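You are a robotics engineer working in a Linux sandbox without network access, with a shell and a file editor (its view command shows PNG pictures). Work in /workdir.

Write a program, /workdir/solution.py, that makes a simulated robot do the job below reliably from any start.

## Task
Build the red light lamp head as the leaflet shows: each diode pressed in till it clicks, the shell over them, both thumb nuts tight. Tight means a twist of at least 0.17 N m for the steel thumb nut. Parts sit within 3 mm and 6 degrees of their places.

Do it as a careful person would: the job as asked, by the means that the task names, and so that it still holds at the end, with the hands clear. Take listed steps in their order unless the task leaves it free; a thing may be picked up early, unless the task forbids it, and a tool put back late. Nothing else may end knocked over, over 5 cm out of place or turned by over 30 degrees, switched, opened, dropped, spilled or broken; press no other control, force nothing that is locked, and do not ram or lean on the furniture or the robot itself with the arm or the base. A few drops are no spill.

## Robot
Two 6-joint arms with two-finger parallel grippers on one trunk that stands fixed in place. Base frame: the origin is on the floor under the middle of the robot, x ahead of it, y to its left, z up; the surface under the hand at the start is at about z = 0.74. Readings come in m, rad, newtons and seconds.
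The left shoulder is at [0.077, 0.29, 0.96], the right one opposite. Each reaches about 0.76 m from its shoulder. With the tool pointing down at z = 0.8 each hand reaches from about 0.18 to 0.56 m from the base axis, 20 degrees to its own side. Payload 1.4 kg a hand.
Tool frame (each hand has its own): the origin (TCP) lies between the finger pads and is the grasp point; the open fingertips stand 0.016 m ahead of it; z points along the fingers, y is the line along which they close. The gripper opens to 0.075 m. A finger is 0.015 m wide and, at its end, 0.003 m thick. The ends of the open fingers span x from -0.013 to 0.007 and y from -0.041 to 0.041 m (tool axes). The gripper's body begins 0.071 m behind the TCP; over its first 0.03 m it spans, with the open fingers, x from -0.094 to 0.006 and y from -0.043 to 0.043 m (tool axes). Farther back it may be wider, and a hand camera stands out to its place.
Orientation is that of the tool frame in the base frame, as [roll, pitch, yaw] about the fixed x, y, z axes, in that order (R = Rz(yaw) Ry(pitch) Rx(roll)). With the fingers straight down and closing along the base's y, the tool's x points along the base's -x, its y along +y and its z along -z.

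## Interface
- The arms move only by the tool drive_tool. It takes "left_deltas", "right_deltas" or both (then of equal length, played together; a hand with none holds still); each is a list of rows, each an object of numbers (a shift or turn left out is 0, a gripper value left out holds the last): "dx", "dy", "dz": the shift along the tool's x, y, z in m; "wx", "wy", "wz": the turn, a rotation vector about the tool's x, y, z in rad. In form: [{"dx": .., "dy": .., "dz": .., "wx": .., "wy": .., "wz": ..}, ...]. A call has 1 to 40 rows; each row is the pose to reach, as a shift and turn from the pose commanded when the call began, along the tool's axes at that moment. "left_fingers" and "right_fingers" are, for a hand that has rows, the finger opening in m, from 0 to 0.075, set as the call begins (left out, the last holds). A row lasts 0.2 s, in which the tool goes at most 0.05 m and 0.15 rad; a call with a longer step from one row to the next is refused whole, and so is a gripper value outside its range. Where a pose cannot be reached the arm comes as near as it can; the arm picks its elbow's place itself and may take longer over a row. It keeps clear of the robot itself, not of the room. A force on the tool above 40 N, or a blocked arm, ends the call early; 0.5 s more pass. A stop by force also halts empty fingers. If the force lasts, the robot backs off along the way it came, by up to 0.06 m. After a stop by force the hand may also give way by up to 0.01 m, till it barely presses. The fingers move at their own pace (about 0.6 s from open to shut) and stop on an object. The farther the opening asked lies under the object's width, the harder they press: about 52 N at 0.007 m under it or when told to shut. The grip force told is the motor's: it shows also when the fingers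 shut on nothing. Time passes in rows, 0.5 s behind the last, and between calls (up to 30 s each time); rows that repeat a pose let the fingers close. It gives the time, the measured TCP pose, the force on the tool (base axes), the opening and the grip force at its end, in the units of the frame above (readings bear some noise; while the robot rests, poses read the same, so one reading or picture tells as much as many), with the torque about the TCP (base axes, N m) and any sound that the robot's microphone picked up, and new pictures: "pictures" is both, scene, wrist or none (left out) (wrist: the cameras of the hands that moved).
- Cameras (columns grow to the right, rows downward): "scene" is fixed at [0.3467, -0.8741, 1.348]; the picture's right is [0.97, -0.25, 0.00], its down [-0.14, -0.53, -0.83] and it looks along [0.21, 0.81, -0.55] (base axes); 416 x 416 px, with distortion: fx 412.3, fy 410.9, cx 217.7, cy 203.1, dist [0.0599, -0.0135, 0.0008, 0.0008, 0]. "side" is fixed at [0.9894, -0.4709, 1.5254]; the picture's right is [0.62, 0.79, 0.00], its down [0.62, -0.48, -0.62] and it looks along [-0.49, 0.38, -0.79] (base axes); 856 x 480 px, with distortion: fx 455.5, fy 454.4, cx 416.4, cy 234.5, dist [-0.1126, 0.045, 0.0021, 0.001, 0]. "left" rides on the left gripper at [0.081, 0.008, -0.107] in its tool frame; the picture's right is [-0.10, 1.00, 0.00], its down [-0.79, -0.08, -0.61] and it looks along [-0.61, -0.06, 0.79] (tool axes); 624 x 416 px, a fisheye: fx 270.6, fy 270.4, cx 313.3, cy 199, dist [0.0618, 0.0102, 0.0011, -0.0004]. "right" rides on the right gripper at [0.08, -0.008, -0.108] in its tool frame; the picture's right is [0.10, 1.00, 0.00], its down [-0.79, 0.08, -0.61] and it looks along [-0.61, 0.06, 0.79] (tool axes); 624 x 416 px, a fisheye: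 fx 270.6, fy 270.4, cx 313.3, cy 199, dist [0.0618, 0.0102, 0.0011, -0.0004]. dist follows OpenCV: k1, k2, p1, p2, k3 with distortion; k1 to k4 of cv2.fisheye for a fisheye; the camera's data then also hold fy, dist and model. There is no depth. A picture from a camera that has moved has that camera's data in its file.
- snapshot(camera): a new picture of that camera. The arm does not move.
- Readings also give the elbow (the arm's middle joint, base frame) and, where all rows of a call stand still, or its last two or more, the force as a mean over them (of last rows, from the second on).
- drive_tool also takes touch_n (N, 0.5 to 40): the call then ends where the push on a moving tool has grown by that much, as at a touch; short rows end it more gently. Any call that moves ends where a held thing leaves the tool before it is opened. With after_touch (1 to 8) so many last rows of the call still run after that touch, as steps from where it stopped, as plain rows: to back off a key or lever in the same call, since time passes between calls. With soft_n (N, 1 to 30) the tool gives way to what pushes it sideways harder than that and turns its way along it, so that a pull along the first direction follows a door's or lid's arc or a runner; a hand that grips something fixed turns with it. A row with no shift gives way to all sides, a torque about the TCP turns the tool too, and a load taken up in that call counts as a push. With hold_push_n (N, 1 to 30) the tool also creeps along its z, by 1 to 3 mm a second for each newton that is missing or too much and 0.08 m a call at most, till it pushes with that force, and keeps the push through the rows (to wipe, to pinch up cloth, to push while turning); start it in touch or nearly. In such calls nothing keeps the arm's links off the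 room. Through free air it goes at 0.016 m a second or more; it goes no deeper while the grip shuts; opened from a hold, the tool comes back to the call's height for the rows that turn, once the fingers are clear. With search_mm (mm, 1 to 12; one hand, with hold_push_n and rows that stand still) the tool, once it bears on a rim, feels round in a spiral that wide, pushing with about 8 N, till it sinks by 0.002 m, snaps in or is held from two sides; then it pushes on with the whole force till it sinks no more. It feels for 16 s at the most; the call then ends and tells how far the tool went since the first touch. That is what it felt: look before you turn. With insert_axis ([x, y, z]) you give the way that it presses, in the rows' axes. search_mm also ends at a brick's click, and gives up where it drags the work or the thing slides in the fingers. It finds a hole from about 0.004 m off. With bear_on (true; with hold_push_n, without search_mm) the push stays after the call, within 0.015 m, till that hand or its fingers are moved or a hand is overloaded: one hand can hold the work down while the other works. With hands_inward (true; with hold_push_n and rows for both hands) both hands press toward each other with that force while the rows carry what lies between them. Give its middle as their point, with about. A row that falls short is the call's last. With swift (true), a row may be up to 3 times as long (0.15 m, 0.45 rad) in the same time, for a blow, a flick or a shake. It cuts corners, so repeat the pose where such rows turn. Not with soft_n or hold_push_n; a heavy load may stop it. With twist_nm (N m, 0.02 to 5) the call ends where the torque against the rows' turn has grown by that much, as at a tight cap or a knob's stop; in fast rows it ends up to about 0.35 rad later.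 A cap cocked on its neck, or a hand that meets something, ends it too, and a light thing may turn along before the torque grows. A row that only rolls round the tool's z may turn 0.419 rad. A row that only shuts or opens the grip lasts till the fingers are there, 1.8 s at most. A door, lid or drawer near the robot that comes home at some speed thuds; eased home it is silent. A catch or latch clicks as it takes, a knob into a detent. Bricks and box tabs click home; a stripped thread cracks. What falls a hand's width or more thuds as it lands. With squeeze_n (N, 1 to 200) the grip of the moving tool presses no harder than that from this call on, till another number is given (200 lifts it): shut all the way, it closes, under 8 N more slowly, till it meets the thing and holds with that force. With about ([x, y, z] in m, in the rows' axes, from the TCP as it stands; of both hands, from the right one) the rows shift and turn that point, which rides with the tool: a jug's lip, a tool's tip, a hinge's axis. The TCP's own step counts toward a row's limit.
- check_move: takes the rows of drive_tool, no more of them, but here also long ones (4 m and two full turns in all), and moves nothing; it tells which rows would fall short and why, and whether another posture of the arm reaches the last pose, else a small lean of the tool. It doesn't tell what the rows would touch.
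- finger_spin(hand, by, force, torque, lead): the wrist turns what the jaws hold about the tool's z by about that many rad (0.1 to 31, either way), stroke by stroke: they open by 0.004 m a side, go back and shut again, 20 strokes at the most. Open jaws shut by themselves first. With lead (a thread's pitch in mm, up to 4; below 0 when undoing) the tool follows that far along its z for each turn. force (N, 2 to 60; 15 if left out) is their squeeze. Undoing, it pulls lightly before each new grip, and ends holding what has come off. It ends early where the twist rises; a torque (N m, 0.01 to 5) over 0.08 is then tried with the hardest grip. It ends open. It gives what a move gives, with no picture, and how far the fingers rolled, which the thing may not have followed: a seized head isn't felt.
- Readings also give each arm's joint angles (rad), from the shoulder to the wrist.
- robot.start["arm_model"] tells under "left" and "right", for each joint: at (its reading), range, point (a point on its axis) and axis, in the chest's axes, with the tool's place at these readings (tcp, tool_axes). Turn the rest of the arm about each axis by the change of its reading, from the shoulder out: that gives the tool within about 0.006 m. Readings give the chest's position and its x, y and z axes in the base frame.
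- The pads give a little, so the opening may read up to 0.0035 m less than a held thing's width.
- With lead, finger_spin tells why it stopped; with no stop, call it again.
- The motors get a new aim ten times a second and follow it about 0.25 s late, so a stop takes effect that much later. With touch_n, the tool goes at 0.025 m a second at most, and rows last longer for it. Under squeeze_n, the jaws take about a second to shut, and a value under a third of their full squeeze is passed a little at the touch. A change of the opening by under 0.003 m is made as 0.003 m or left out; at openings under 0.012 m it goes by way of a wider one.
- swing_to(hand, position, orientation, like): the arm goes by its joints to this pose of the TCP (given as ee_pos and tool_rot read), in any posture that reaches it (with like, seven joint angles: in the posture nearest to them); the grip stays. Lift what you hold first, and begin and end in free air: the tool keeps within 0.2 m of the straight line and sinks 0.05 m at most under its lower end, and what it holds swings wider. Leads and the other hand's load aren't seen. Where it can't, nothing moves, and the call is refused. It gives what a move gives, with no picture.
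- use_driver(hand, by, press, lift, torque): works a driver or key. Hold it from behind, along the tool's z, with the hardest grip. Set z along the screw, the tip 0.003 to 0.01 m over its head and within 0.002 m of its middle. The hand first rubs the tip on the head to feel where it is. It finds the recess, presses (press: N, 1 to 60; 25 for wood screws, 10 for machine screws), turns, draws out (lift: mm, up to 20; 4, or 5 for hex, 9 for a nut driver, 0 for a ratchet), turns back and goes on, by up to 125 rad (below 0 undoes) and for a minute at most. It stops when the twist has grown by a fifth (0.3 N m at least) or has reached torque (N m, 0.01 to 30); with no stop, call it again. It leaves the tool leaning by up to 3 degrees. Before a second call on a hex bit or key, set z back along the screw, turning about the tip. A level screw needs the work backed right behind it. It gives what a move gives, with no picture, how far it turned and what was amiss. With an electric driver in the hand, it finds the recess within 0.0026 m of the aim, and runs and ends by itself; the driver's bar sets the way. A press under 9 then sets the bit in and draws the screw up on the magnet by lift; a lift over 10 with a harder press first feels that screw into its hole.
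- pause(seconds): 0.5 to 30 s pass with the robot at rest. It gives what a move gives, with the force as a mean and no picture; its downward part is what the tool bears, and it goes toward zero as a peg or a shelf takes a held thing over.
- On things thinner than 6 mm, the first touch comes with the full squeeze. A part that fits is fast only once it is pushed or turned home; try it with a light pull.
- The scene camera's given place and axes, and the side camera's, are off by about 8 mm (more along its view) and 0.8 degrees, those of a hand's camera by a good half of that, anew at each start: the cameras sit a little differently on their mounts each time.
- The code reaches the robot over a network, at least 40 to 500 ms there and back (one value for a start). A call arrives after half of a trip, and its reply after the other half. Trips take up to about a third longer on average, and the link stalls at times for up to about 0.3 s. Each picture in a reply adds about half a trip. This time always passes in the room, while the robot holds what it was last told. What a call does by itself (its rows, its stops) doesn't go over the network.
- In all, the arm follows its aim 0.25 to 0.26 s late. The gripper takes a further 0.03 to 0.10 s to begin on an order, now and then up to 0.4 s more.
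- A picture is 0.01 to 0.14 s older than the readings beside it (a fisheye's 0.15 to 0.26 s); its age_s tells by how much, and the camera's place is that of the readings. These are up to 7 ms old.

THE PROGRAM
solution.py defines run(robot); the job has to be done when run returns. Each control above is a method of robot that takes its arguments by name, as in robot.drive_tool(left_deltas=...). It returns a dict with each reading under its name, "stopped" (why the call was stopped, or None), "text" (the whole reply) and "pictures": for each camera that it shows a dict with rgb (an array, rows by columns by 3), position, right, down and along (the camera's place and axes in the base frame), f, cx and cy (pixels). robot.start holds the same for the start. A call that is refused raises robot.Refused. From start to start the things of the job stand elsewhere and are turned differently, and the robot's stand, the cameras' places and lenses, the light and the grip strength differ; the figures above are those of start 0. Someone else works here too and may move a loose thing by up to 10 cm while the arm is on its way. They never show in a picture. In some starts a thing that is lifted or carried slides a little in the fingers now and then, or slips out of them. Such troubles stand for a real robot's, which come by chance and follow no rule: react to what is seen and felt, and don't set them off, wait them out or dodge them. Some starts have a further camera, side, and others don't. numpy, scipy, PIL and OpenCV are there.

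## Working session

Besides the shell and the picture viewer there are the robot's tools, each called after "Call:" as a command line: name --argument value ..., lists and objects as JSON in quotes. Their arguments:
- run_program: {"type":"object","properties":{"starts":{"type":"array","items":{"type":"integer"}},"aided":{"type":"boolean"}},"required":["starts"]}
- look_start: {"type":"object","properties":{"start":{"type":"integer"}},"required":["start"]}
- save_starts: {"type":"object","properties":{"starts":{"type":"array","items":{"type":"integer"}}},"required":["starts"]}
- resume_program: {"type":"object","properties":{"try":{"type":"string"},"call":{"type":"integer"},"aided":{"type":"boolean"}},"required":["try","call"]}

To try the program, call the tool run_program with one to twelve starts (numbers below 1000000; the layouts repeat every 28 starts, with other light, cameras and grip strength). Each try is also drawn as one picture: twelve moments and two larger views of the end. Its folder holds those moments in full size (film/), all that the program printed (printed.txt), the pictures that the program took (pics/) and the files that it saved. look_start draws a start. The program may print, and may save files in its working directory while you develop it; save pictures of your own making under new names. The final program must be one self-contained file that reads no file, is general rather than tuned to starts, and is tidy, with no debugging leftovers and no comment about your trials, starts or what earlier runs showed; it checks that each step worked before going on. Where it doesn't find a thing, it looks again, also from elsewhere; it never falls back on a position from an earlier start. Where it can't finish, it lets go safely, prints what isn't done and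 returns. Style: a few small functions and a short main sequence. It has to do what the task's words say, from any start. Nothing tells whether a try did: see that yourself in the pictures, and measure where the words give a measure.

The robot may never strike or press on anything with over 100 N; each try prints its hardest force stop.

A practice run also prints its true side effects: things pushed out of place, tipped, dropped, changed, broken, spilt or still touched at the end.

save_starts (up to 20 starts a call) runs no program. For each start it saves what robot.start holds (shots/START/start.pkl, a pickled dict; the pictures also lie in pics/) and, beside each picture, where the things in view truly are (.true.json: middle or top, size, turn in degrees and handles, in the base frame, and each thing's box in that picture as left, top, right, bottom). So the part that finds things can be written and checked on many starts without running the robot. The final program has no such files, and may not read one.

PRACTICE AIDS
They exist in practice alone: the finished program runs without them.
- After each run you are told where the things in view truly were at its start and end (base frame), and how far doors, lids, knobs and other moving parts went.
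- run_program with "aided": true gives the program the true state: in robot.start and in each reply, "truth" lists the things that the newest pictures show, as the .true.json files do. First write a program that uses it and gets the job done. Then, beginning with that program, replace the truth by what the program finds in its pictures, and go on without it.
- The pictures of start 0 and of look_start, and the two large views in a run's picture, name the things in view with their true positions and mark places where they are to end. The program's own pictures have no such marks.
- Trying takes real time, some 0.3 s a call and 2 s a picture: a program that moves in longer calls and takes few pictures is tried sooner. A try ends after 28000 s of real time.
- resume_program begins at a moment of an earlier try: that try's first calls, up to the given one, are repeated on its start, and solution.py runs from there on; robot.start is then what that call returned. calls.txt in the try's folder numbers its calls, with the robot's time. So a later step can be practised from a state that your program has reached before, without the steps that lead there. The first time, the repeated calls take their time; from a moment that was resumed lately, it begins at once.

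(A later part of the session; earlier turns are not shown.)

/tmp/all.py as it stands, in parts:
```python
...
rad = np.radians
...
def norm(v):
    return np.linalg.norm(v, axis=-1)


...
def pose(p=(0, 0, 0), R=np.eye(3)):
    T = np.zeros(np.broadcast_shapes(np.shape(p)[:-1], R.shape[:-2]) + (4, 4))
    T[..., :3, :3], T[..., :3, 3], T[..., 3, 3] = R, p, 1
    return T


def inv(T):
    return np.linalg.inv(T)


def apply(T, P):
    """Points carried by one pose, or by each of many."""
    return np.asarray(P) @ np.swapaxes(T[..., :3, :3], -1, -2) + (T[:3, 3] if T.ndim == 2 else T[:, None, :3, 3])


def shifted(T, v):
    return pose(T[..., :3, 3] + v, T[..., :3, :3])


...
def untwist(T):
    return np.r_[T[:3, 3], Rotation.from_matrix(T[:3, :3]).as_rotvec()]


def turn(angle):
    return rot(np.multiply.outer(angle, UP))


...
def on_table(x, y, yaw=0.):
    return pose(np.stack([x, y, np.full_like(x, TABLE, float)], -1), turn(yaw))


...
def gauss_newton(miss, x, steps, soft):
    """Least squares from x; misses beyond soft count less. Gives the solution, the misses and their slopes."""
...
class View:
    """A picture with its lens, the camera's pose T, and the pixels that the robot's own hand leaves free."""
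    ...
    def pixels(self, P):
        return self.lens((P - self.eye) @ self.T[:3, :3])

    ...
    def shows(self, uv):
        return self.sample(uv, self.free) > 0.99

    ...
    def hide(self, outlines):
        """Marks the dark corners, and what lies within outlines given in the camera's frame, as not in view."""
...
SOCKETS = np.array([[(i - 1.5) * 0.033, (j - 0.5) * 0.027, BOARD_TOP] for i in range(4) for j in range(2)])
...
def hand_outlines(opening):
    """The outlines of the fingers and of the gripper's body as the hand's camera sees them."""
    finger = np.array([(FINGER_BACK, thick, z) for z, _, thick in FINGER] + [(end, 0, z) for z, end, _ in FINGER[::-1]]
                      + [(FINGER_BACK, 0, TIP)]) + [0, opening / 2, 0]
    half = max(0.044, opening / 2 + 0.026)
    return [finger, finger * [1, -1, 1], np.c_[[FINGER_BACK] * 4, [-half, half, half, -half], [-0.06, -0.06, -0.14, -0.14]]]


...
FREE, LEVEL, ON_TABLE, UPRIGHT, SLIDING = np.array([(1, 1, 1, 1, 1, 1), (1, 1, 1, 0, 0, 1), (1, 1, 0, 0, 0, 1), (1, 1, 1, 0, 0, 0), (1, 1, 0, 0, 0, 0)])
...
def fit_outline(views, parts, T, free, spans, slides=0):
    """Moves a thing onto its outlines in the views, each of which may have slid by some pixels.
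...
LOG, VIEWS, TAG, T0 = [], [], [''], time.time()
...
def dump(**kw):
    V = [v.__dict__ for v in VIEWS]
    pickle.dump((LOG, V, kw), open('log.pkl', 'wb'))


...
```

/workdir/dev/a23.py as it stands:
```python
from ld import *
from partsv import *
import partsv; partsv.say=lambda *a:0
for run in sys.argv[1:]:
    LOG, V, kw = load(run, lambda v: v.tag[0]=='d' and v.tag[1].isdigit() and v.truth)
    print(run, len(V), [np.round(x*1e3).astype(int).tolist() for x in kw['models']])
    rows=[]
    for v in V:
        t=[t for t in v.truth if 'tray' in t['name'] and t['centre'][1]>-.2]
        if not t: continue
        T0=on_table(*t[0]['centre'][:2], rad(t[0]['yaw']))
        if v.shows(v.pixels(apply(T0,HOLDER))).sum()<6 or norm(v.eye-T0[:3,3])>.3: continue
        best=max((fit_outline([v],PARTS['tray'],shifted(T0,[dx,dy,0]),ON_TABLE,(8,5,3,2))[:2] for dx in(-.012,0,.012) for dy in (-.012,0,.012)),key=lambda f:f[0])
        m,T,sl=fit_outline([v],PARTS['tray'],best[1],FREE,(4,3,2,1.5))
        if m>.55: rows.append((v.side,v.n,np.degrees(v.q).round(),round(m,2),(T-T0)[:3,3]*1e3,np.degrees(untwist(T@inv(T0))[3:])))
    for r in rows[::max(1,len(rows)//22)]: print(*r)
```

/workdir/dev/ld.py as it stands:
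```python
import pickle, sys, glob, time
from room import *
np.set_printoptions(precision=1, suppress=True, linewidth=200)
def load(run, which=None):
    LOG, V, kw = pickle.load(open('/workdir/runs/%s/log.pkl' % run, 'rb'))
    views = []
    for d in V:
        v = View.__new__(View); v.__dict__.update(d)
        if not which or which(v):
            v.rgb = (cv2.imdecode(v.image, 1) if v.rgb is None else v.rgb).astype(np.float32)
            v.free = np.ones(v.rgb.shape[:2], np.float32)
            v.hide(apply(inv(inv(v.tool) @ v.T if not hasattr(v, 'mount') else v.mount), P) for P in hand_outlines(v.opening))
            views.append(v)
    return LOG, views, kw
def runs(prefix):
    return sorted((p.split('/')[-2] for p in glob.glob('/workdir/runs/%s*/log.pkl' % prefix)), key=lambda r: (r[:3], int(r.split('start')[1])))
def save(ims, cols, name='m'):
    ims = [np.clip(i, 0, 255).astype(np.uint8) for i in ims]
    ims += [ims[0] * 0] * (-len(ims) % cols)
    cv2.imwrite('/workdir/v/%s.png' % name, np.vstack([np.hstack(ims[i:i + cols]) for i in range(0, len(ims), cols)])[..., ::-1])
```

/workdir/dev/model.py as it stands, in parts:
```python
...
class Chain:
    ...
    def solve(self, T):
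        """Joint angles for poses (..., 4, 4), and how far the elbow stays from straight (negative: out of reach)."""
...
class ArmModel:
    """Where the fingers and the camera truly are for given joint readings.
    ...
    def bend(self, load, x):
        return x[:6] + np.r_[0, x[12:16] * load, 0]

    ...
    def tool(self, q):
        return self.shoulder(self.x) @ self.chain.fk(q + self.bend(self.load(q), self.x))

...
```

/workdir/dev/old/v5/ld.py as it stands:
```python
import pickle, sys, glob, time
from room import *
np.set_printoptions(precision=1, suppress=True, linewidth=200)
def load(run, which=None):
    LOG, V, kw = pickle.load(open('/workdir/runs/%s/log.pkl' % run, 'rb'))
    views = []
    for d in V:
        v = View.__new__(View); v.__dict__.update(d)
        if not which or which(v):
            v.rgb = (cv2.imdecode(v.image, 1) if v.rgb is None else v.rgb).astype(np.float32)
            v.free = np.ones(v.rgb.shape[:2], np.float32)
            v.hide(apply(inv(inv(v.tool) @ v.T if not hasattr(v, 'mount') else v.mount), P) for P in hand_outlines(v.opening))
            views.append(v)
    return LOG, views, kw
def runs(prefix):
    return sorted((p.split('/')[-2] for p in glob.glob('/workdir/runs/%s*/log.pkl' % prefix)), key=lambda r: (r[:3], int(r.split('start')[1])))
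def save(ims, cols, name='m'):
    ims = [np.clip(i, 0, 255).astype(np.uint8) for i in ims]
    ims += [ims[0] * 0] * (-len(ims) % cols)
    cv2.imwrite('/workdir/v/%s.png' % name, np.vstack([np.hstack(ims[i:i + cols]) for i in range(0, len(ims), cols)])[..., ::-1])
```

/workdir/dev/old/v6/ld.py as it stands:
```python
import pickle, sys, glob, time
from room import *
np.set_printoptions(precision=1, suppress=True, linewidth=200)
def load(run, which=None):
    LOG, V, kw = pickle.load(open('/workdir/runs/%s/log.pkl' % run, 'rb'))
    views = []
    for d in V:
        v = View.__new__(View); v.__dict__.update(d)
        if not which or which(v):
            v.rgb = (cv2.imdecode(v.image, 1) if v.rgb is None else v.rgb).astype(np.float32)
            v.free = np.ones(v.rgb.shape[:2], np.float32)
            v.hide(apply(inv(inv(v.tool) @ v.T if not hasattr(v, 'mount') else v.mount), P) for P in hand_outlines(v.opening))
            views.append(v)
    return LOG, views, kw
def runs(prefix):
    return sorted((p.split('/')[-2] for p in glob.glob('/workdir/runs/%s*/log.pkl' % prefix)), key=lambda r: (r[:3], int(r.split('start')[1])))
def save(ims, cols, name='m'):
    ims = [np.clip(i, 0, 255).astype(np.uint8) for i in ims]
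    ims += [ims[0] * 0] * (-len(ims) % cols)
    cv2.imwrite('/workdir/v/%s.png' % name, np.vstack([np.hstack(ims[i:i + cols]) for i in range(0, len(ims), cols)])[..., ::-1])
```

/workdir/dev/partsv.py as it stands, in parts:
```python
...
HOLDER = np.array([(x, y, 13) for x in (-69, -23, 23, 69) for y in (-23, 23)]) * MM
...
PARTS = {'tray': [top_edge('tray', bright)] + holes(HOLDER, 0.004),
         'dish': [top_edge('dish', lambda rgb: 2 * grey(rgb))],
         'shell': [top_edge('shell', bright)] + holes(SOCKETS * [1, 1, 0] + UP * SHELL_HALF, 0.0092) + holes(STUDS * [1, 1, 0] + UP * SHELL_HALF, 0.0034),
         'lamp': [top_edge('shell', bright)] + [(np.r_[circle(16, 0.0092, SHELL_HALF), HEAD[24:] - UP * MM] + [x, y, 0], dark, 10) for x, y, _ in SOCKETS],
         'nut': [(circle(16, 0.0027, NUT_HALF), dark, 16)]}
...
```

```bash
cd /workdir/dev; sed -i "s/rad(t\[0\]\['yaw'\]))/rad(t[0]['yaw']+90))/; s/'tray' in t\['name'\] and t\['centre'\]\[1\]>-.2/t['name']=='diode tray'/" a23.py; python3 a23.py 032_start5 032_start1 032_start2 032_start4 2>&1 | cut -c1-250
```

```text
032_start5 254 [[-9, 22, -10, 77, 3, -30, -1, -2, -7, -11, -2, -1, 0, 2, 6, 12, 5, 0, -1, 4, -14], [8, 6, -3, 10, -4, -21, -1, 2, 4, 3, 2, 2, 0, 1, 8, 14, -5, 0, 1, -1, -10]]
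left 47 [ 47.  34. 102.  25. 106.  51.] 0.62 [-11.4   3.7  -0.8] [-0.   0.1  0.2]
left 59 [ 42.  63.  50.  51. 111.  64.] 0.55 [-6.2  6.2 -1.2] [-0.5  0.3  0.5]
left 61 [ 32.  38.  95.  42.  67. -90.] 0.61 [-11.2   3.8  -1.6] [-0.2  0.3  0.3]
left 66 [ 33.  20. 127.  17.  62. -64.] 0.65 [-12.    3.9  -0.5] [-0.3  0.4 -0.2]
left 75 [ 15.  69.  42.  59.  68. 104.] 0.69 [ 8.6 14.9  0.5] [-0.1 -0.6  1.7]
left 82 [15. 44. 79. 57. 75. 70.] 0.76 [-13.7   2.5  -1.7] [ 0.2  0.6 -0. ]
left 94 [ 45.  50.  74.  22.  82. -11.] 0.65 [-9.8  4.8 -2.1] [0.5 0.2 0.4]
left 100 [34. 48. 63. 64. 88. 98.] 0.76 [-12.    1.9  -2. ] [-0.1  0.2  0. ]
left 114 [ 32.  53.  58.  64.  92. 100.] 0.72 [-8.7  4.2 -1.9] [-0.2  0.2  0.4]
left 127 [16. 43. 79. 62. 78. 55.] 0.78 [-13.6   3.7  -1.4] [0.2 0.6 0.1]
left 143 [ 48.  61.  54.  53. 125.  81.] 0.68 [-11.6   3.   -1.9] [-0.1  0.3  0.1]
left 147 [  35.   59.   44.   66.  103. -107.] 0.91 [ 1.3 11.1 -0.1] [0.4 0.  1. ]
left 159 [19. 39. 76. 62. 85. 72.] 0.75 [-13.2   2.1  -2.3] [ 0.2  0.4 -0. ]
left 172 [ 46.  63.  47.  59. 121.  82.] 0.67 [-8.   4.5 -0.7] [-0.1  0.2  0.4]
left 179 [ 44.  41.  72.  61. 109.  89.] 0.76 [-11.1   3.6  -1.6] [-0.2  0.2  0.3]
left 191 [ 6. 38. 98. 49. 64. 74.] 0.81 [-13.2   3.4  -1. ] [ 0.2  0.6 -0. ]
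left 204 [ 50.  61.  50.  60. 127.  85.] 0.67 [-11.7   2.4  -1.2] [-0.2  0.4  0.2]
left 211 [26. 52. 51. 71. 91. 95.] 0.75 [-1.6  8.6 -0.7] [-0.  -0.2  0.9]
left 224 [ 37.  29. 106.  40. 104. -90.] 0.76 [-10.9   4.4  -1.3] [-0.2  0.6  0.1]
left 237 [ 48.  61.  52.  57. 120.  82.] 0.67 [-11.6   2.6  -1.3] [-0.1  0.3  0.2]
left 252 [ 45.  64.  46.  54. 117.  71.] 0.65 [-6.7  5.5 -0.7] [-0.2  0.2  0.5]
left 254 [ 42.  61.  53.  51.  76. -44.] 0.61 [-6.2  4.7 -1.9] [0.4 0.  0.5]
left 259 [ 41.  26. 120.   5.  93.   9.] 0.65 [-14.5   4.5  -0.9] [0.1 0.6 0.3]
left 275 [ 31.  53.  68.  45. 112.  69.] 0.65 [-10.2   4.6  -3.3] [0.3 0.1 0.3]
left 283 [ 27.  43.  87.  17.  80. -16.] 0.66 [-10.4   4.3  -2.2] [-0.1  0.   0.5]
left 287 [ 26.  30. 112.  31.  95.  64.] 0.77 [-12.5   3.4  -1.1] [0.2 0.3 0.2]
left 293 [ 32.  68.  37.  44.  67. -36.] 0.65 [10.6 15.2  0.8] [ 0.6 -0.6  1.9]
left 295 [ 29.  69.  39.  40.  76. -23.] 0.59 [ 9.1 15.  -0.2] [ 0.2 -0.3  1.6]
left 298 [ 34.  27. 115.  33.  89.  83.] 0.84 [-12.2   2.8  -2.2] [0.1 0.1 0.5]
032_start1 127 [[-11, 9, -7, 26, 1, 26, -2, 2, -3, -7, 6, 2, 0, 1, 8, 13, 6, 2, 0, 2, -11], [9, 10, -2, -59, -7, -40, 6, 5, -6, -5, 1, 4, 0, 1, 7, 13, -6, -2, 3, 0, -14]]
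left 50 [ 30.  47.  83.  25.  61. -49.] 0.6 [3.2 3.7 1.1] [-0.2 -0.4  0.5]
left 56 [ 29.  33. 106.  11. 105.  25.] 0.62 [2.6 4.9 1.3] [ 0.1 -0.5  0.5]
left 57 [ 24.  39.  94.  32.  64. -63.] 0.58 [3.2 5.5 0.8] [-0.5 -0.3  0.6]
left 58 [ 27.  48.  73.  64. 108. 106.] 0.61 [ 2.3  5.5 -0. ] [-0.3 -0.2  0.5]
left 59 [ 47.  63.  70.  62. 131. -67.] 0.67 [ 2.3  6.1 -0.2] [-0.3  0.2  0.6]
left 61 [ 36.  69.  40.  41. 107.  29.] 0.61 [3.1 5.2 0.8] [-0.2 -0.2  0.5]
left 62 [  43.   76.   28.   69.  105. -113.] 0.65 [4.6 3.7 1.1] [-0.5 -0.2  0.4]
left 70 [ 20.  68.  38.  49.  69. -41.] 0.59 [5.2 5.3 2. ] [-0.4 -0.7  0.7]
left 73 [ 33.  28. 113.  39. 110.  94.] 0.65 [2.  3.5 0.4] [-0.1 -0.4  0.4]
left 78 [ 31.  40.  92.  30.  81. -29.] 0.71 [1.3 4.3 1.3] [-0.1 -0.2  0.3]
left 79 [ 30.  44.  85.  52. 109.  95.] 0.67 [3.5 6.1 0.3] [-0.  -0.4  0.6]
left 80 [  28.   45.   84.   52.   74. -103.] 0.67 [3. 5. 1.] [-0.1 -0.3  0.5]
left 81 [ 48.  58.  78.  55. 130. -73.] 0.74 [ 3.  7. -0.] [-0.1  0.1  0.8]
left 82 [  28.   45.   83.   54.   67. -102.] 0.67 [2.5 3.7 0.5] [-0.1 -0.4  0.4]
left 83 [ 32.  39.  94.  28. 118.  57.] 0.58 [3.2 5.4 0.2] [ 0.1 -0.5  0.5]
left 84 [ 28.  30. 114.   2.  77. -21.] 0.67 [1.5 6.3 1.3] [-0.1 -0.2  0.5]
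left 85 [ 41.  50.  80.  58. 137. 102.] 0.56 [0.6 5.5 0.7] [-0.  -0.   0.7]
left 92 [ 34.  67.  42.  50. 109.  41.] 0.62 [3.1 5.2 1.5] [-0.2 -0.3  0.6]
left 94 [ 25.  54.  75.  22.  51. -57.] 0.58 [2.6 4.5 1.3] [-0.2 -0.5  0.5]
left 103 [ 22.  56.  63.  57.  59. -87.] 0.62 [2.4 3.8 0.9] [-0.3 -0.4  0.2]
left 105 [ 24.  43.  92.  15.  81. -16.] 0.63 [2.  6.5 1.1] [-0.1 -0.2  0.4]
left 107 [ 20.  63.  50.  54.  66. -64.] 0.7 [3.5 5.5 0.6] [-0.5 -0.5  0.6]
left 125 [ 56.  46.  78.  62. 111. -71.] 0.91 [ 3.8  7.3 -0. ] [-0.1 -0.6  0.9]
left 140 [  37.   48.   69.   58.  107. -103.] 0.81 [4.5 6.9 0.4] [-0.1 -0.1  0.6]
left 150 [24. 45. 88. 12. 92.  2.] 0.69 [4.4 8.3 1.2] [ 0.2 -0.3  0.8]
left 152 [ 25.  59.  58.  64.  74. -98.] 0.7 [3.8 5.3 1. ] [-0.4 -0.2  0.3]
left 156 [ 41.  43.  80.  59. 112. -82.] 0.87 [3.9 6.8 0.6] [-0.3  0.   0.7]
left 165 [ 21.  52.  72.  52.  56. -87.] 0.7 [4.7 6.9 1.1] [-0.3 -0.4  0.6]
left 166 [26. 50. 74. 31. 96. 14.] 0.77 [3.3 5.7 0.6] [ 0.3 -0.5  0.4]
left 168 [  7.  51.  87.  34.  56. 101.] 0.81 [3.3 5.4 0.3] [ 0.4 -0.5  0.4]
032_start2 83 [[16, 14, -15, -48, 39, -6, -3, -2, -2, -1, -3, 1, 0, 2, 8, 16, -7, 1, 4, 3, -6], [-10, 8, -7, 12, -17, -35, 0, 2, 3, 1, -1, 9, 0, 2, 10, 14, 7, -1, 2, 0, -1]]
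left 53 [ 24.  61.  53.  75. 113. 102.] 0.56 [4.8 0.8 0.1] [ 0.3 -0.  -0.3]
left 54 [ 26.  42.  94.  15. 101.  20.] 0.56 [5.6 0.1 0.2] [-0.1 -0.3 -0.4]
left 56 [ 41.  21. 124.  21.  83. -14.] 0.63 [ 3.8 -1.4  0.6] [ 0.  -0.1 -0.3]
left 63 [  10.   55.   66.   68.   66. -106.] 0.56 [4.6 0.3 0.3] [-0.4  0.2 -0.4]
left 71 [ 10.  60.  53.  61.  59. -71.] 0.6 [ 5.7  0.6 -0.3] [-0.2 -0.3 -0.2]
left 72 [  3.  69.  42.  71.  86. 106.] 0.7 [5.8 0.9 0.1] [-0.3 -0.2 -0.2]
left 73 [  8.  70.  37.  76.  87. 103.] 0.71 [4.4 0.5 0.1] [-0.2 -0.2 -0.3]
left 76 [ 44.  28. 115.  39.  87. -26.] 0.76 [ 4.6 -0.9  0.9] [ 0.1 -0.3 -0.1]
left 80 [  7.  53.  70.  42.  70. -44.] 0.62 [ 5.4  0.9 -0.9] [-0.2 -0.2 -0.1]
left 83 [ 23.  21. 128.  35.  96.  99.] 0.74 [ 4.9 -0.1  0.7] [ 0.2  0.  -0.3]
left 84 [ 37.  15. 137.   4.  76. -22.] 0.62 [ 4.6 -1.6  1.3] [ 0.2 -0.4 -0.2]
left 85 [ 38.  29. 113.  40.  87. -18.] 0.76 [ 4.4 -0.9  0.8] [-0.2 -0.1 -0.2]
left 88 [ 26.  35. 104.  10.  83.  -6.] 0.7 [ 5.1 -0.8 -1.1] [ 0.1 -0.2 -0.5]
left 89 [ 24.  50.  74.  59. 107.  90.] 0.64 [5.6 0.6 0.4] [ 0.3 -0.3 -0.3]
left 91 [ 26.  43.  89.  43.  73. -64.] 0.56 [ 5.5 -0.4  0.2] [ 0.4 -0.2 -0.3]
left 95 [ 23.  20. 128.  33.  96.  82.] 0.69 [ 4.7 -0.2  1.4] [ 0.2 -0.3 -0.5]
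left 96 [ 35.  14. 141.   2.  73. -26.] 0.61 [ 3.8 -0.3  1.1] [ 0.2 -0.3 -0.4]
left 100 [ 26.  34. 103.  28.  82. -17.] 0.76 [ 4.7 -1.7  0.3] [ 0.1 -0.3 -0.6]
left 101 [ 23.  38.  96.  50. 107.  93.] 0.68 [5.1 0.3 0.8] [ 0.1 -0.  -0.3]
left 109 [ 13.  32. 106.  37. 100.  56.] 0.73 [ 5.3  0.2 -0.1] [ 0.4 -0.5 -0.4]
left 110 [ 16.  27. 116.  23.  64. -52.] 0.66 [4.7 1.  1. ] [-0.   0.1 -0.6]
left 120 [  25.   68.   39.   76.   86. -112.] 0.73 [ 5.4 -0.1 -0.5] [-0.3  0.2 -0.5]
left 121 [  22.   76.   25.   82.   87. -109.] 0.65 [-0.8 -5.2  3.4] [ 0.2 -0.3 -1. ]
left 124 [ 27.  74.  31.  77.  91. -99.] 0.78 [ 3.5 -1.5 -0. ] [-0.8  0.3 -0.7]
left 125 [  22.   76.   24.   83.   88. -108.] 0.67 [ 0.5 -5.   3.5] [ 0.2 -0.3 -1.1]
left 128 [  9.  67.  40.  74.  83. 108.] 0.78 [3.9 0.4 0.1] [ 0.1 -0.1 -0.5]
left 129 [  3.  68.  56.  54.  50. 100.] 0.75 [5.6 1.  0.2] [ 0.4 -0.5 -0.3]
left 132 [ 44.  28. 115.  39.  87. -26.] 0.82 [ 4.2 -1.2  0.9] [ 0.2 -0.3 -0.3]
left 134 [42. 47. 80. 55. 88. 13.] 0.84 [ 3.7 -0.9  1. ] [-0.4 -0.2 -0.4]
032_start4 89 [[0, 11, 1, 45, 12, -2, 1, -4, 0, 6, -2, -7, 0, 1, 8, 13, 3, 3, 2, 1, -10], [11, 18, -8, 6, -1, 25, -2, 5, -2, -10, 2, 8, 0, 1, 9, 17, -3, -3, 2, -4, -17]]
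left 53 [ 23.  30. 108.  39.  59. -90.] 0.6 [-7.9  4.8  0.3] [-0.3 -0.   0.4]
left 57 [ 34.  18. 130.  10.  65. -50.] 0.59 [-9.5  4.4  1.2] [-0.3  0.1  0.4]
left 59 [ 35.  23. 119.  34. 112.  89.] 0.55 [-8.6  3.4  0.4] [-0.4 -0.2  0.5]
left 60 [ 35.  21. 127.  18.  70. -60.] 0.63 [-8.3  6.2  1.1] [-0.2  0.2  0.4]
left 78 [  30.   65.   41.   70.   88. -105.] 0.66 [-4.5  1.5  1.6] [ 0.1 -0.3  0.2]
left 79 [ 21.  73.  29.  74.  89. 114.] 0.6 [ 0.4 -2.9  3.5] [-0.4 -0.8 -0.2]
left 84 [ 24.  25. 123.  29.  88.  71.] 0.57 [-8.3  3.6  0.9] [ 0.2 -0.4  0.6]
left 86 [ 44.  25. 119.  32.  89. -57.] 0.76 [-9.   4.7  1.4] [-0.1 -0.1  0.5]
left 90 [ 16.  68.  41.  66.  82. 104.] 0.65 [-3.1  0.3  1.5] [-0.3 -0.5  0.1]
left 92 [ 21.  73.  29.  75.  89. 114.] 0.63 [ 0.1 -2.7  3.1] [-0.3 -0.8 -0.5]
left 93 [ 23.  60.  55.  45.  62. -57.] 0.56 [-8.2  3.4 -0.3] [-0.2 -0.1  0.6]
left 97 [ 33.  23. 121.  28. 110.  78.] 0.64 [-7.4  5.4  0.2] [ 0.  -0.5  0.6]
left 99 [ 40.  29. 111.  36.  89. -31.] 0.7 [-10.5   5.6   1.4] [-0.   0.   0.3]
left 102 [ 40.  48.  77.  37. 100.  37.] 0.62 [-8.5  4.8 -0.1] [-0.4 -0.4  0.5]
left 104 [ 44.  58.  58.  69. 114. 108.] 0.58 [-9.4  3.7 -0.1] [0.1 0.  0.4]
left 105 [ 35.  37. 101.  16.  63. -45.] 0.55 [-8.4  4.7 -0.2] [-0.1 -0.   0.4]
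left 106 [ 39.  20. 127.  19.  74. -53.] 0.67 [-9.2  5.7  0.5] [-0.3  0.2  0.4]
left 107 [ 29.  22. 126.  26. 101.  77.] 0.63 [-7.4  5.4  0.4] [ 0.  -0.4  0.6]
left 108 [ 29.  21. 126.  30.  89.  93.] 0.7 [-7.5  5.3 -0. ] [-0.  -0.3  0.6]
left 112 [ 29.  48.  78.  39.  72. -54.] 0.59 [-8.6  4.2 -0.9] [-0.5 -0.1  0.4]
left 113 [ 31.  34. 104.   6.  93.   7.] 0.6 [-9.4  5.   0.7] [0.2 0.2 0.2]
left 114 [ 33.  59.  57.  61.  89. -38.] 0.66 [-8.1  4.1 -0.4] [-0.4 -0.1  0.4]
left 115 [ 35.  19. 126.  19.  66. -60.] 0.74 [-9.   5.7  0.5] [-0.1  0.2  0.3]
left 116 [ 36.  23. 121.  30. 117.  84.] 0.68 [-7.8  4.4  0.5] [-0.2 -0.3  0.6]
left 117 [ 28.  27. 116.  33.  89.  62.] 0.73 [-8.6  5.   1.2] [ 0.3 -0.5  0.6]
left 121 [ 18.  48.  78.  48.  59. -84.] 0.62 [-7.4  5.4 -0.1] [-0.5 -0.2  0.3]
left 122 [ 20.  36. 105.   4.  92.   5.] 0.66 [-8.9  5.6  0.6] [-0.  -0.1  0.2]
left 123 [18. 60. 58. 58. 88. 19.] 0.7 [-7.5  6.3  0.3] [ 0.5 -0.3  0.5]
left 133 [  39.   66.   46.   62.   95. -110.] 0.74 [-7.5  3.7 -1. ] [-0.5  0.   0.4]
left 134 [ 25.  68.  37.  55.  65. -56.] 0.72 [-3.  -0.5  2.3] [-0.2 -0.5 -0.1]
left 135 [ 25.  64.  49.  43.  68. -42.] 0.66 [-7.1  1.9  0.4] [-0.  -0.1  0.2]
left 136 [ 36.  16. 133.  13.  68. -53.] 0.8 [-9.6  5.5  1.4] [-0.2  0.1  0.4]
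left 137 [ 30.  21. 126.  26. 102.  73.] 0.77 [-7.6  5.8  0.4] [ 0.3 -0.5  0.7]
```

```bash
cd /workdir/dev; grep -ln "doubt\|fade\|damp" *.py old/*/*.py old/*.py 2>/dev/null; for f in a1[0-9].py; do echo "## $f"; head -4 $f | cut -c1-200; done; ls ../runs | wc -l; ls ../runs | tr '\n' ' '; du -sh ../runs; cat ../runs/032_start5/calls.txt | sed -n 200,204p | cut -c1-400; ls ../runs/032_start5
```

```text
arm.py
model.py
old/v5/arm.py
old/v5/model.py
old/v6/arm.py
old/v6/model.py
## a10.py
from ld import *
from partsv import *
ims=[]
LOG, V, kw = load('028_start1')
## a11.py
import json,glob,pickle,builtins
from ld import *
builtins.say=print
from handle import *
## a12.py
import json,glob,pickle,builtins
from ld import *
from model import *
for st in (3,4,2):
## a13.py
from ld import *
LOG,V,kw=load('029_start5')
g=lambda v: (v.rgb.mean(-1)[10:140,180:440]).astype(np.float32)
w=cv2.createHanningWindow((260,130),cv2.CV_32F)
## a14.py
import pickle
from ld import *
import model
from model import *
## a15.py
import pickle
from ld import *
from partsv import *
M,places=pickle.load(open('/tmp/m5.pkl','rb')); m=M['left']
## a16.py
import pickle,builtins
builtins.say=lambda *a:None
from ld import *
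from partsv import *
## a17.py
import pickle
from ld import *
from model import *
np.set_printoptions(precision=2)
## a18.py
import builtins
builtins.say=print
from ld import *
from partsv import *
## a19.py
import builtins; builtins.say=print; builtins.trace=lambda *a:0
import pickle, json, glob
from calib import *
np.set_printoptions(precision=0, suppress=True, linewidth=200)
59
003_start10 004_start0 005_start19 005_start2 005_start3 005_start7 006_start2 007_start0 007_start1 007_start16 008_start0 008_start1 009_start0 010_start0 011_start0 012_start0 013_start0 014_start0 015_start0 016_start0 017_start0 018_start0 019_start0 020_start0 021_start0 022_start0 023_start2 024_start0 024_start1 024_start11 024_start12 024_start16 024_start2 024_start3 024_start4 024_start6 024_start8 025_start0 025_start2 025_start3 026_start2 027_start0 027_start2 027_start3 028_start1 028_start2 028_start3 028_start4 028_start5 028_start7 029_start5 030_start2 030_start5 031_start5 032_start1 032_start2 032_start4 032_start5 033_start2 4.6G	../runs
200 421.0 s snapshot
201 422.4 s drive_tool
202 424.4 s drive_tool
203 426.0 s drive_tool
204 427.8 s drive_tool
calls.txt
film
film.png
log.pkl
notes.txt
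pics
printed.txt
solution.py
```

```bash
cd /workdir/dev; cat a17.py a15.py; cat ../runs/030_start5/notes.txt | head -20 | cut -c1-200; ls ../runs/032_start5/pics | head -5; cat ../runs/032_start5/pics/*_left.json | head -c 900; df -h /workdir | tail -1
```

```text
import pickle
from ld import *
from model import *
np.set_printoptions(precision=2)
m,S=pickle.load(open('/tmp/m6.pkl','rb'))[5]
res=lambda s: untwist(inv(S)@m.tool(s[0])@m.mount()@inv(s[2]))
alls=m.sightings
for _ in range(3):
    m.sightings=[s for s in alls if norm(res(s)[:3])<0.0045 and s[0][1]<rad(53)]
    m.x=gauss_newton(lambda x:m.misses(x,[S]),m.x,3,3)[0]
print((m.x-m.GUESS)/m.SPREAD, m.misses(m.x,[S]).std(), np.degrees(m.x[:6]), m.x[16:19]*1e3, np.degrees(m.x[19:]))
def wrist(T):
    c=m.chain; R=T[:3,:3]; hub=T[:3,3]-R@c.TOOL-c.base; q=c.solve(T)[0]; pitch=q[1]+q[2]+q[3]-np.pi
    return np.hypot(np.hypot(*hub[:2])-c.REACH_OUT+c.WRIST*np.sin(pitch), hub[2]+c.WRIST*np.cos(pitch))*1e3
rows=[]
for s in alls:
    q=s[0]; true=S@s[2]@inv(m.mount()); read=m.chain.fk(q); mod=m.tool(q)
    rows.append((wrist(mod),wrist(true),wrist(read),*((true-mod)[:3,3]*1e3),*np.degrees(q), *np.degrees(m.chain.solve(true)[0][1:3])))
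np.set_printoptions(precision=1)
print(np.array(sorted(rows)[::-1][:24]))
import pickle
from ld import *
from partsv import *
M,places=pickle.load(open('/tmp/m5.pkl','rb')); m=M['left']
LOG,VV,kw=load('029_start5'); ims=[]
for v in [VV[2],VV[5],VV[11],VV[17]]:
    v.T=m.tool(v.q)@m.mount(); im=v.rgb.copy()
    for pts, sh, n in PARTS['tray']:
        Q, uv, nn = outline(v, apply(on_table(0.481,0.004), pts), n*2)
        for p in uv: cv2.circle(im, tuple(map(int,p)), 1, (0,255,0), -1)
    for P in hand_outlines(v.opening)[:2]:
        P=apply(inv(m.mount()),P)
        cv2.polylines(im,[v.lens(P).round().astype(np.int32)],True,(0,255,255),1)
    ims.append(im)
save(ims,2)
for l in LOG: print(round(l['clock'],1), l['force'], l['moment'].round(2), end=' | ')
000_left.json
000_left.png
000_right.json
000_right.png
000_scene.json
{"position": [0.2437, 0.096, 1.0735], "right": [0.1002, 0.995, -0.0045], "down": [0.7818, -0.0759, 0.6189], "along": [0.6154, -0.0655, -0.7855], "f": 270.6, "cx": 313.3, "cy": 199.0, "fy": 270.4, "dist": [0.0618, 0.0102, 0.0011, -0.0004], "model": "fisheye", "age_s": 0.192}{"position": [0.1416, 0.4398, 1.0605], "right": [0.0978, 0.9952, 0.0029], "down": [0.7875, -0.0793, 0.6112], "along": [0.6086, -0.0574, -0.7914], "f": 270.6, "cx": 313.3, "cy": 199.0, "fy": 270.4, "dist": [0.0618, 0.0102, 0.0011, -0.0004], "model": "fisheye", "age_s": 0.169}{"position": [0.3291, 0.0225, 0.9985], "right": [0.1714, -0.9849, 0.0254], "down": [-0.77, -0.1177, 0.6271], "along": [-0.6146, -0.127, -0.7785], "f": 270.6, "cx": 313.3, "cy": 199.0, "fy": 270.4, "dist": [0.0618, 0.0102, 0.0011, -0.0004], "model": "fisheye", "age_s": 0.181}{"position": [0.4346, 0.0659, 0.8999], "right": [0.6919, -0.718, -0.076], "d/dev/vda        252G  6.1G   76G   8% /cat: ../runs/030_start5/notes.txt: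 No such file or directory
```

```bash
cd /workdir/dev; cat > a24.py <<'E'
# gathers sightings of the tray and shell with their true poses
from ld import *
from partsv import *
import partsv; partsv.say=lambda *a:0
out={}
for run in sys.argv[1:]:
    LOG, V, kw = pickle.load(open('/workdir/runs/%s/log.pkl' % run, 'rb'))
    rows=[]; t0=time.time()
    for n in [d['n'] for d in V if d['tag'] in ('survey','shell','recal') or d['tag'][0]=='d' or d['tag'][:3]=='nut']:
        d=V[n]
        if not d['truth']: continue
        v = View.__new__(View); v.__dict__.update(d)
        v.rgb=cv2.imdecode(v.image,1).astype(np.float32); v.free=np.ones(v.rgb.shape[:2],np.float32)
        v.hide(apply(inv(v.mount), P) for P in hand_outlines(v.opening))
        for t in v.truth:
            if t['name']=='diode tray': kind,T0,pts='tray',on_table(*t['centre'][:2], rad(t['yaw']+90)),HOLDER
            elif t['name']=='lamp shell' and t['centre'][2]<.753 and t['tilt']<1: kind,T0,pts='shell',pose(t['centre'],turn(rad(t['yaw']))),SOCKETS*[1,1,0]
            else: continue
            if v.shows(v.pixels(apply(T0,pts))).sum()<6 or norm(v.eye-T0[:3,3])>.28: continue
            offs=(-.012,0,.012) if v.q[2]<1.2 else (0,)
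            near=[r for r in rows if r['kind']==kind and r['q'][2]>1.2 and r['side']==v.side]
            base=np.median([r['off'] for r in near],0)*[1,1,0] if len(near)>2 else None
            if base is None: base,offs=np.zeros(3),(-.012,0,.012)
            best=max((fit_outline([v],PARTS[kind],shifted(T0,base+[dx,dy,0]),LEVEL,(8,5,3,2))[:2] for dx in offs for dy in offs),key=lambda f:f[0])
            m,T,sl=fit_outline([v],PARTS[kind],best[1],FREE,(4,3,2,1.5,1.5,1.5))
            if m>.55: rows.append(dict(side=v.side,n=n,kind=kind,q=v.q,m=m,seen=inv(v.T)@T,T0=T0,off=(T-T0)[:3,3],mount=v.mount,slide=sl))
    out[run]=dict(rows=rows,models=kw.get('models'))
    print(run,len(rows),sum(r['q'][2]<1.1 for r in rows),time.time()-t0,flush=True)
pickle.dump(out,open('/tmp/sight.pkl','wb'))
E
timeout 570 python3 a24.py 032_start5 032_start1 032_start2 032_start4 2>&1 | cut -c1-250
```

```text
032_start5 63 31 9.347498655319214
032_start1 41 9 5.260845899581909
032_start2 40 12 5.303595304489136
032_start4 32 11 5.105973482131958
```

```bash
cd /workdir/dev; cat > a25.py <<'E'
from ld import *
from model import *
np.set_printoptions(precision=1, suppress=True, linewidth=220)
D=pickle.load(open('/tmp/sight.pkl','rb'))
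start=pickle.load(open('/workdir/shots/0/start.pkl','rb'))
for run,d in D.items():
  for side,x0 in zip(('left','right'),d['models']):
    rows=[r for r in d['rows'] if r['side']==side]
    if len(rows)<10: continue
    m=ArmModel(start,side); m.x=x0.copy()
    def res(r,x):
        m.x=x; T=m.tool(r['q'])@r['mount']@r['seen']; return np.r_[(T-r['T0'])[:3,3]*1e3, untwist(T@inv(r['T0']))[3:]*150]
    easy=[r for r in rows if r['q'][2]>1.2]
    # gauge: x, y of the shoulder and the first joint's zero
    def setx(g):
        x=x0.copy(); x[16:18]+=g[:2]; x[0]+=g[2]; return x
    g=gauss_newton(lambda g:np.concatenate([res(r,setx(g)) for r in easy]),np.zeros(3),3,2)[0]
    x=setx(g); print(run,side,len(easy),'zero',np.degrees(x[:6]),'shoulder',x[16:19]*1e3,np.degrees(x[19:]),'rms',np.std([res(r,x) for r in easy],0))
    m.x=x; out=[]
    for r in rows:
        if r['q'][2]>1.3: continue
        e=res(r,x); q=r['q']; qb=q+m.bend(m.load(q),x)
        true=r['T0']@inv(r['seen'])@inv(r['mount'])
        dq_true=m.chain.solve(true)[0]-qb; dq_mod=m.chain.solve(m.tool(q))[0]-qb
        out.append((abs(dq_mod).max(),np.degrees(q[:3]).round(),e[:3],np.degrees(dq_mod),np.degrees(dq_true)))
    for o in sorted(out,key=lambda o:-o[0])[:22]: print('  ',*o[1:])
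E
python3 a25.py
```

```text
032_start5 left 16 zero [-0.3  1.3 -0.6  4.4  0.2 -1.7] shoulder [17.2 -1.5 -0.5] [ 0.2 -0.8] rms [1.  0.8 0.4 0.7 0.4 0.5]
   [15. 69. 42.] [19.9 11.3  0.5] [ -0.3  13.3 -28.1  14.3   0.4  -0.4] [ 1.5  3.8 -8.7  4.9  0.3 -0.1]
   [28. 66. 41.] [18.3  8.9 -0.3] [ -0.7  12.9 -27.   13.8   0.2  -0.9] [ 1.   3.5 -8.   4.4  0.1 -0.4]
   [29. 69. 39.] [20.4 11.4 -0.2] [ -0.7  11.8 -24.8  12.6   0.2  -0.9] [ 1.3  2.5 -6.   3.1  0.2 -0.2]
   [32. 68. 37.] [21.9 11.6  0.8] [ -0.8  11.1 -23.3  12.    0.2  -1. ] [ 1.2  2.4 -5.5  2.9 -0.4 -0.4]
   [45. 66. 39.] [10.7  4.4  0.2] [ -1.2  10.5 -21.6  10.2   0.5  -1.4] [ 0.   4.6 -9.7  4.5  0.7 -0.8]
   [44. 72. 35.] [18.3  9.6 -0. ] [ -1.2  10.  -20.9  10.1   0.6  -1.3] [  1.    5.  -10.7   5.6   0.9  -0.3]
   [46. 68. 40.] [10.6  5.3 -0. ] [ -1.2   8.7 -18.    8.2   0.5  -1.5] [ 0.1  4.3 -9.2  4.1  0.7 -1. ]
   [35. 60. 47.] [12.5  7.3 -0.6] [ -0.9   7.4 -15.3   7.6   0.7  -0.9] [ 0.5  2.7 -6.3  2.9  0.5 -0.4]
   [22. 60. 52.] [11.1  7.3 -0.5] [ -0.5   6.4 -13.6   6.9   0.6  -0.5] [ 0.8  3.3 -7.9  3.9  0.8  0.2]
   [26. 52. 51.] [ 9.7  5.  -0.7] [ -0.6   6.2 -12.6   5.8   0.5  -0.6] [ 0.3  4.2 -9.1  4.5  0.5 -0.4]
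   [31. 55. 52.] [ 8.2  2.8 -0.9] [ -0.8   6.  -12.4   6.    0.5  -0.8] [-0.1  3.7 -8.1  4.1  0.4 -0.6]
   [45. 64. 46.] [ 4.6  1.9 -0.7] [ -1.2   5.6 -11.8   5.1   0.5  -1.5] [-0.6  4.4 -9.3  4.   0.8 -1.2]
   [46. 63. 47.] [ 3.3  0.9 -0.7] [ -1.2   5.3 -11.2   4.6   0.6  -1.5] [-0.8  4.2 -9.   3.7  0.8 -1.3]
   [42. 61. 53.] [ 5.1  1.1 -1.9] [ -1.1   5.  -10.6   5.4   0.5  -1.3] [-0.8  2.8 -6.8  3.5  0.2 -1.2]
   [32. 53. 58.] [ 2.6  0.6 -1.9] [-0.8  4.7 -9.9  4.5  0.6 -0.8] [-0.5  3.9 -8.7  4.2  0.8 -0.7]
   [45. 52. 52.] [ 1.4  1.1 -3. ] [-1.2  4.9 -9.8  4.5  0.7 -1.2] [-0.8  3.6 -7.9  3.5  0.9 -1. ]
   [43. 60. 54.] [ 4.5  2.  -0.8] [-1.1  4.6 -9.7  4.5  0.2 -1.3] [-0.6  3.7 -8.2  3.9  0.2 -1.2]
   [46. 63. 51.] [-0.5 -0.4 -1.4] [-1.2  4.5 -9.4  3.6  0.4 -1.6] [-1.1  3.9 -8.6  3.1  0.7 -1.7]
   [36. 54. 58.] [ 0.9  1.  -1.8] [-1.   4.4 -9.3  4.1  0.6 -1. ] [-0.8  3.2 -7.2  2.8  0.6 -0.9]
   [48. 61. 52.] [-0.3 -1.  -1.3] [-1.3  4.3 -9.   3.5  0.6 -1.5] [-1.2  3.7 -8.1  3.   0.9 -1.5]
   [44. 59. 56.] [ 0.3  0.  -1.6] [-1.2  4.2 -8.9  3.8  0.4 -1.4] [-0.9  4.2 -9.1  4.1  0.9 -1.3]
   [50. 61. 50.] [-0.5 -1.2 -1.3] [-1.3  4.2 -8.8  3.2  0.6 -1.7] [-1.2  3.7 -7.8  2.6  1.1 -1.7]
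032_start5 right 11 zero [-0.1  0.3 -0.2  0.6 -0.2 -1.2] shoulder [3.3 2.9 1.3] [-0.  -0.6] rms [0.7 0.9 0.4 0.7 0.6 0.5]
   [14. 55. 52.] [-0.4 -0.7 -0.5] [ 0.3  0.8 -3.   1.6  0.2  0.3] [-0.  -0.  -2.1  1.1 -0.5 -0. ]
   [-8. 56. 50.] [0.4 2.7 0.6] [ 0.4  0.5 -2.4  1.3 -0.   0.4] [-0.1  0.8 -2.8  1.5 -0.4 -0. ]
   [-11.  52.  54.] [ 0.  -0.6  0.5] [ 0.4  0.3 -2.   1.1 -0.1  0.4] [ 0.4  0.5 -2.3  1.2 -0.2  0.5]
   [ 4. 52. 67.] [ 0.3 -0.5  0.9] [ 0.3  0.3 -2.   1.2  0.1  0.3] [ 0.3  0.4 -2.   1.2  0.   0.4]
   [ 2. 51. 65.] [-1.8 -0.4  0.1] [ 0.3  0.3 -2.   1.1 -0.   0.4] [-0.2  0.5 -2.8  1.5 -0.9 -0.3]
   [ 5. 43. 72.] [0.7 1.2 0.4] [ 0.3  0.3 -1.9  1.1  0.1  0.4] [ 0.2  0.3 -1.8  1.1  0.1  0.4]
   [-22.  61.  45.] [-0.5 -1.6  0.8] [ 0.4  0.2 -1.8  1.  -0.2  0.4] [ 0.7  0.4 -1.9  0.9 -0.1  0.6]
   [ 5. 48. 74.] [0.5 0.5 0.3] [ 0.3  0.2 -1.8  1.1  0.1  0.3] [ 0.2  0.2 -1.8  1.1  0.1  0.5]
   [-10.  57.  62.] [-0.   0.1  1. ] [ 0.4  0.1 -1.6  1.  -0.1  0.4] [ 0.3  0.8 -2.7  1.8 -0.3  0.2]
   [-12.  44.  72.] [ 0.2 -0.5  0. ] [ 0.4 -0.  -1.4  0.8 -0.1  0.4] [ 0.4  0.  -1.4  0.9 -0.2  0.5]
   [-13.  44.  74.] [-2.   0.9  0.1] [ 0.5 -0.1 -1.2  0.6 -0.2  0.4] [-0.1  0.3 -1.8  0.8 -0.9 -0.4]
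   [-19.  52.  65.] [0.2 0.3 0.7] [ 0.4 -0.1 -1.1  0.5 -0.1  0.5] [ 0.3  0.2 -1.5  0.7 -0.2  0.6]
032_start1 left 23 zero [-0.1  0.5 -0.4  1.5  0.   1.5] shoulder [ 5.4  0.8 -0.2] [ 0.1 -0.6] rms [1.  1.2 0.5 0.5 0.6 0.4]
   [43. 76. 28.] [ 1.7 -2.   1.2] [-0.5  3.8 -8.3  4.1  0.5 -0.5] [-0.4  4.1 -8.5  4.5  0.8 -0.4]
   [20. 68. 38.] [ 2.3 -0.3  2. ] [-0.3  2.4 -5.8  3.   0.2 -0.4] [-0.2  3.7 -8.1  4.7  0.3 -0.4]
   [36. 69. 40.] [ 0.2 -0.4  0.8] [-0.4  1.5 -3.9  1.8  0.3 -0.6] [-0.4  2.1 -4.8  2.4  0.3 -0.6]
   [20. 63. 50.] [ 0.6 -0.2  0.7] [-0.3  1.3 -3.7  2.   0.3 -0.4] [-0.1  2.5 -6.   3.7  0.6 -0.3]
   [34. 67. 42.] [ 0.2 -0.4  1.6] [-0.4  1.4 -3.7  1.6  0.3 -0.5] [-0.4  2.3 -5.2  2.6  0.3 -0.6]
   [25. 59. 58.] [ 0.9 -0.4  1.1] [-0.3  0.9 -2.8  1.4  0.4 -0.3] [-0.2  1.2 -3.1  1.7  0.6  0.1]
   [22. 56. 63.] [-0.5 -1.9  1. ] [-0.3  0.9 -2.7  1.5  0.4 -0.4] [-0.4  1.4 -3.7  2.3  0.5 -0.1]
   [21. 52. 72.] [1.8 1.3 1.1] [-0.3  0.7 -2.3  1.3  0.3 -0.4] [-0.   1.  -2.9  1.9  0.5 -0.1]
   [26. 50. 74.] [0.4 0.  0.7] [-0.3  0.5 -2.   0.9  0.2 -0.5] [-0.6  0.9 -2.6  1.5 -0.3 -0.3]
   [27. 48. 73.] [-0.6 -0.2  0.1] [-0.4  0.6 -1.9  0.8  0.4 -0.3] [-0.3  1.1 -3.   1.6  0.6 -0.1]
   [37. 48. 69.] [1.6 1.2 0.5] [-0.4  0.5 -1.7  0.6  0.5 -0.5] [-0.2  0.7 -1.9  0.9  0.5 -0.3]
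   [47. 63. 70.] [-0.6  0.4 -0.2] [-0.7  0.3 -1.2  0.2  0.7 -0.6] [-0.6  0.6 -1.7  0.5  1.  -0.5]
032_start1 right 8 zero [ 0.1  0.6 -0.1 -3.4 -0.4 -2.3] shoulder [-13.5  -0.8   2.6] [-0.  -0.8] rms [1.7 1.1 1.4 0.5 1.3 0.5]
   [-5. 63. 52.] [ 0.9 -0.6  0.5] [-0.2 -5.2  7.8 -3.4 -0.1 -0.2] [-0.1 -4.6  6.9 -2.5 -0.1 -0.6]
   [-3. 53. 59.] [ 0.8 -1.8  0.1] [-0.2 -4.8  6.6 -2.7 -0.  -0.2] [ 0.  -4.6  6.3 -2.3 -0.  -0.5]
   [14. 52. 62.] [ 1.1 -0.4  0.2] [ 0.3 -4.5  6.  -2.2  0.2  0.3] [ 0.1 -5.1  6.8 -2.5 -0.3 -0.1]
   [-1. 45. 69.] [ 0.7 -2.9  0.2] [-0.1 -4.3  5.4 -2.  -0.  -0.2] [ 0.2 -4.1  5.1 -1.6 -0.1 -0.3]
   [45. 53. 69.] [-2.8  0.3 -3.5] [ 1.1 -3.2  4.3 -1.7  0.6  1.1] [ 1.3 -3.   3.5 -1.1  1.3  1.4]
   [45. 51. 74.] [-2.3 -0.1 -3.6] [ 1.2 -3.1  4.  -1.5  0.6  1.2] [ 1.3 -3.   3.4 -1.1  1.3  1.4]
032_start2 left 12 zero [ 0.6  0.8 -0.9 -2.7  2.3 -0.3] shoulder [-12.8  -2.4   4.5] [ 0.2 -0.4] rms [0.5 0.8 0.7 0.5 0.4 0.4]
   [22. 76. 24.] [-4.6 -5.   3.6] [ 0.8 -8.1 14.6 -6.7  0.3  0.8] [-0.1 -5.9 11.1 -5.2  0.   0.6]
   [22. 76. 25.] [-5.9 -5.1  3.5] [ 0.8 -8.  14.4 -6.7  0.3  0.8] [-0.2 -5.1  9.4 -4.4 -0.   0.4]
   [27. 74. 31.] [-1.5 -1.4  0.1] [ 0.9 -6.2 10.9 -4.9  0.3  0.9] [ 1.  -5.4  9.6 -4.3  1.2  1.3]
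   [ 8. 70. 37.] [-0.7  0.6  0.3] [ 0.5 -6.1 10.4 -4.6  0.2  0.5] [ 0.6 -5.2  8.7 -3.6  0.3  0.6]
   [ 9. 67. 40.] [-1.2  0.5  0.2] [ 0.5 -5.7  9.5 -4.2  0.2  0.5] [ 0.5 -5.1  8.4 -3.5  0.1  0.6]
   [ 3. 69. 42.] [0.8 1.  0.2] [ 0.4 -5.7  9.4 -4.1  0.2  0.4] [ 0.6 -5.3  8.8 -3.5  0.5  0.5]
   [25. 68. 39.] [ 0.4  0.  -0.4] [ 0.9 -5.   8.3 -3.6  0.3  0.9] [ 1.  -5.1  8.5 -3.7  0.6  1.1]
   [ 3. 68. 56.] [0.6 1.1 0.3] [ 0.3 -4.5  7.3 -3.4  0.2  0.4] [ 0.3 -4.   6.7 -2.9 -0.2  0.4]
   [10. 60. 53.] [ 0.6  0.7 -0.2] [ 0.6 -4.5  7.  -3.   0.3  0.6] [ 0.7 -4.1  6.2 -2.4  0.5  0.6]
   [27. 54. 46.] [ 1.2 -1.3  0.3] [ 1.  -3.9  5.7 -1.8  0.4  1. ] [ 0.8 -4.2  6.3 -1.9  0.3  1. ]
   [24. 61. 53.] [-0.2  0.9  0.2] [ 0.9 -3.7  5.6 -1.7  0.2  1. ] [ 0.8 -3.8  5.8 -2.  -0.1  0.8]
   [10. 55. 66.] [-0.5  0.4  0.5] [ 0.6 -3.9  5.6 -2.3  0.2  0.6] [ 0.8 -3.9  5.6 -2.5  0.6  1. ]
   [ 7. 53. 70.] [ 0.4  1.  -0.7] [ 0.5 -3.7  5.3 -2.   0.3  0.4] [ 0.7 -3.5  4.5 -1.3  0.6  0.4]
   [24. 50. 74.] [0.5 0.7 0.5] [ 1.  -3.   3.9 -0.9  0.3  1. ] [ 0.8 -2.9  3.8 -0.8 -0.1  0.8]
032_start2 right 14 zero [-0.3  0.5 -0.4  0.7 -1.  -2. ] shoulder [ 5.3 -1.7  2.1] [-0.  -0.1] rms [1.1 1.2 0.8 1.2 1.1 0.5]
   [24. 70. 40.] [ 1.3 -1.1 -1.1] [-0.4  1.9 -4.5  2.3  0.  -0.4] [-0.2  1.2 -3.2  1.7  0.2 -0.2]
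   [ 8. 57. 64.] [ 1.4 -0.8 -1.7] [-0.3  1.2 -2.9  1.7  0.  -0.3] [-0.1  1.5 -3.8  2.8  0.1 -0.2]
   [52. 50. 74.] [ 0.2 -0.8 -1.8] [-0.6  0.3 -1.1  0.8  0.1 -0.6] [ 0.   0.6 -2.   1.6  1.1  0.2]
032_start4 left 17 zero [ 0.4  0.6  0.   2.6  0.7 -0.1] shoulder [13.1  0.8  1.6] [ 0.  -0.6] rms [0.7 0.9 0.6 0.5 0.5 0.3]
   [25. 68. 37.] [ 5.6 -5.4  2.4] [ -0.7  11.2 -23.9  12.5   0.1  -0.8] [-1.   3.9 -8.6  5.   0.1 -0.6]
   [16. 68. 41.] [ 5.4 -4.7  1.6] [ -0.5   7.4 -16.2   8.3   0.2  -0.5] [-0.8  3.8 -8.7  4.9  0.3 -0.5]
   [21. 73. 29.] [ 8.9 -7.8  3.6] [ -0.6   7.1 -15.7   8.    0.2  -0.6] [-1.   4.6 -9.8  5.6  0.3 -0.4]
   [21. 73. 29.] [ 8.6 -7.7  3.2] [ -0.6   7.  -15.3   7.8   0.2  -0.6] [-1.1  4.4 -9.4  5.4  0.2 -0.2]
   [30. 65. 41.] [ 4.  -3.5  1.7] [ -0.8   6.1 -13.3   6.8   0.3  -0.8] [-1.   3.  -6.8  3.5  0.1 -0.8]
   [25. 64. 49.] [ 1.4 -3.1  0.5] [ -0.7   4.5 -10.3   5.6   0.   -0.8] [-0.9  3.5 -8.2  4.6 -0.  -0.8]
   [39. 66. 46.] [ 1.1 -1.2 -1. ] [-1.   3.8 -8.8  4.5  0.3 -1. ] [-0.8  3.8 -8.9  4.9  0.8 -0.9]
   [23. 60. 55.] [ 0.3 -1.5 -0.2] [-0.7  3.7 -8.5  4.7  0.1 -0.8] [-0.7  3.8 -8.9  5.3  0.2 -1.1]
   [18. 60. 58.] [1.  1.4 0.3] [-0.6  3.4 -8.   4.1  0.2 -0.6] [-0.6  3.5 -7.9  4.  -0.3 -0.7]
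   [33. 59. 57.] [ 0.4 -0.8 -0.3] [-0.9  3.  -7.   3.6  0.3 -0.9] [-0.8  3.3 -7.6  4.2  0.6 -0.9]
   [44. 58. 58.] [-0.8 -1.3 -0. ] [-1.1  2.2 -5.3  2.3  0.6 -1.2] [-1.3  2.  -4.9  2.   0.5 -1.4]
```

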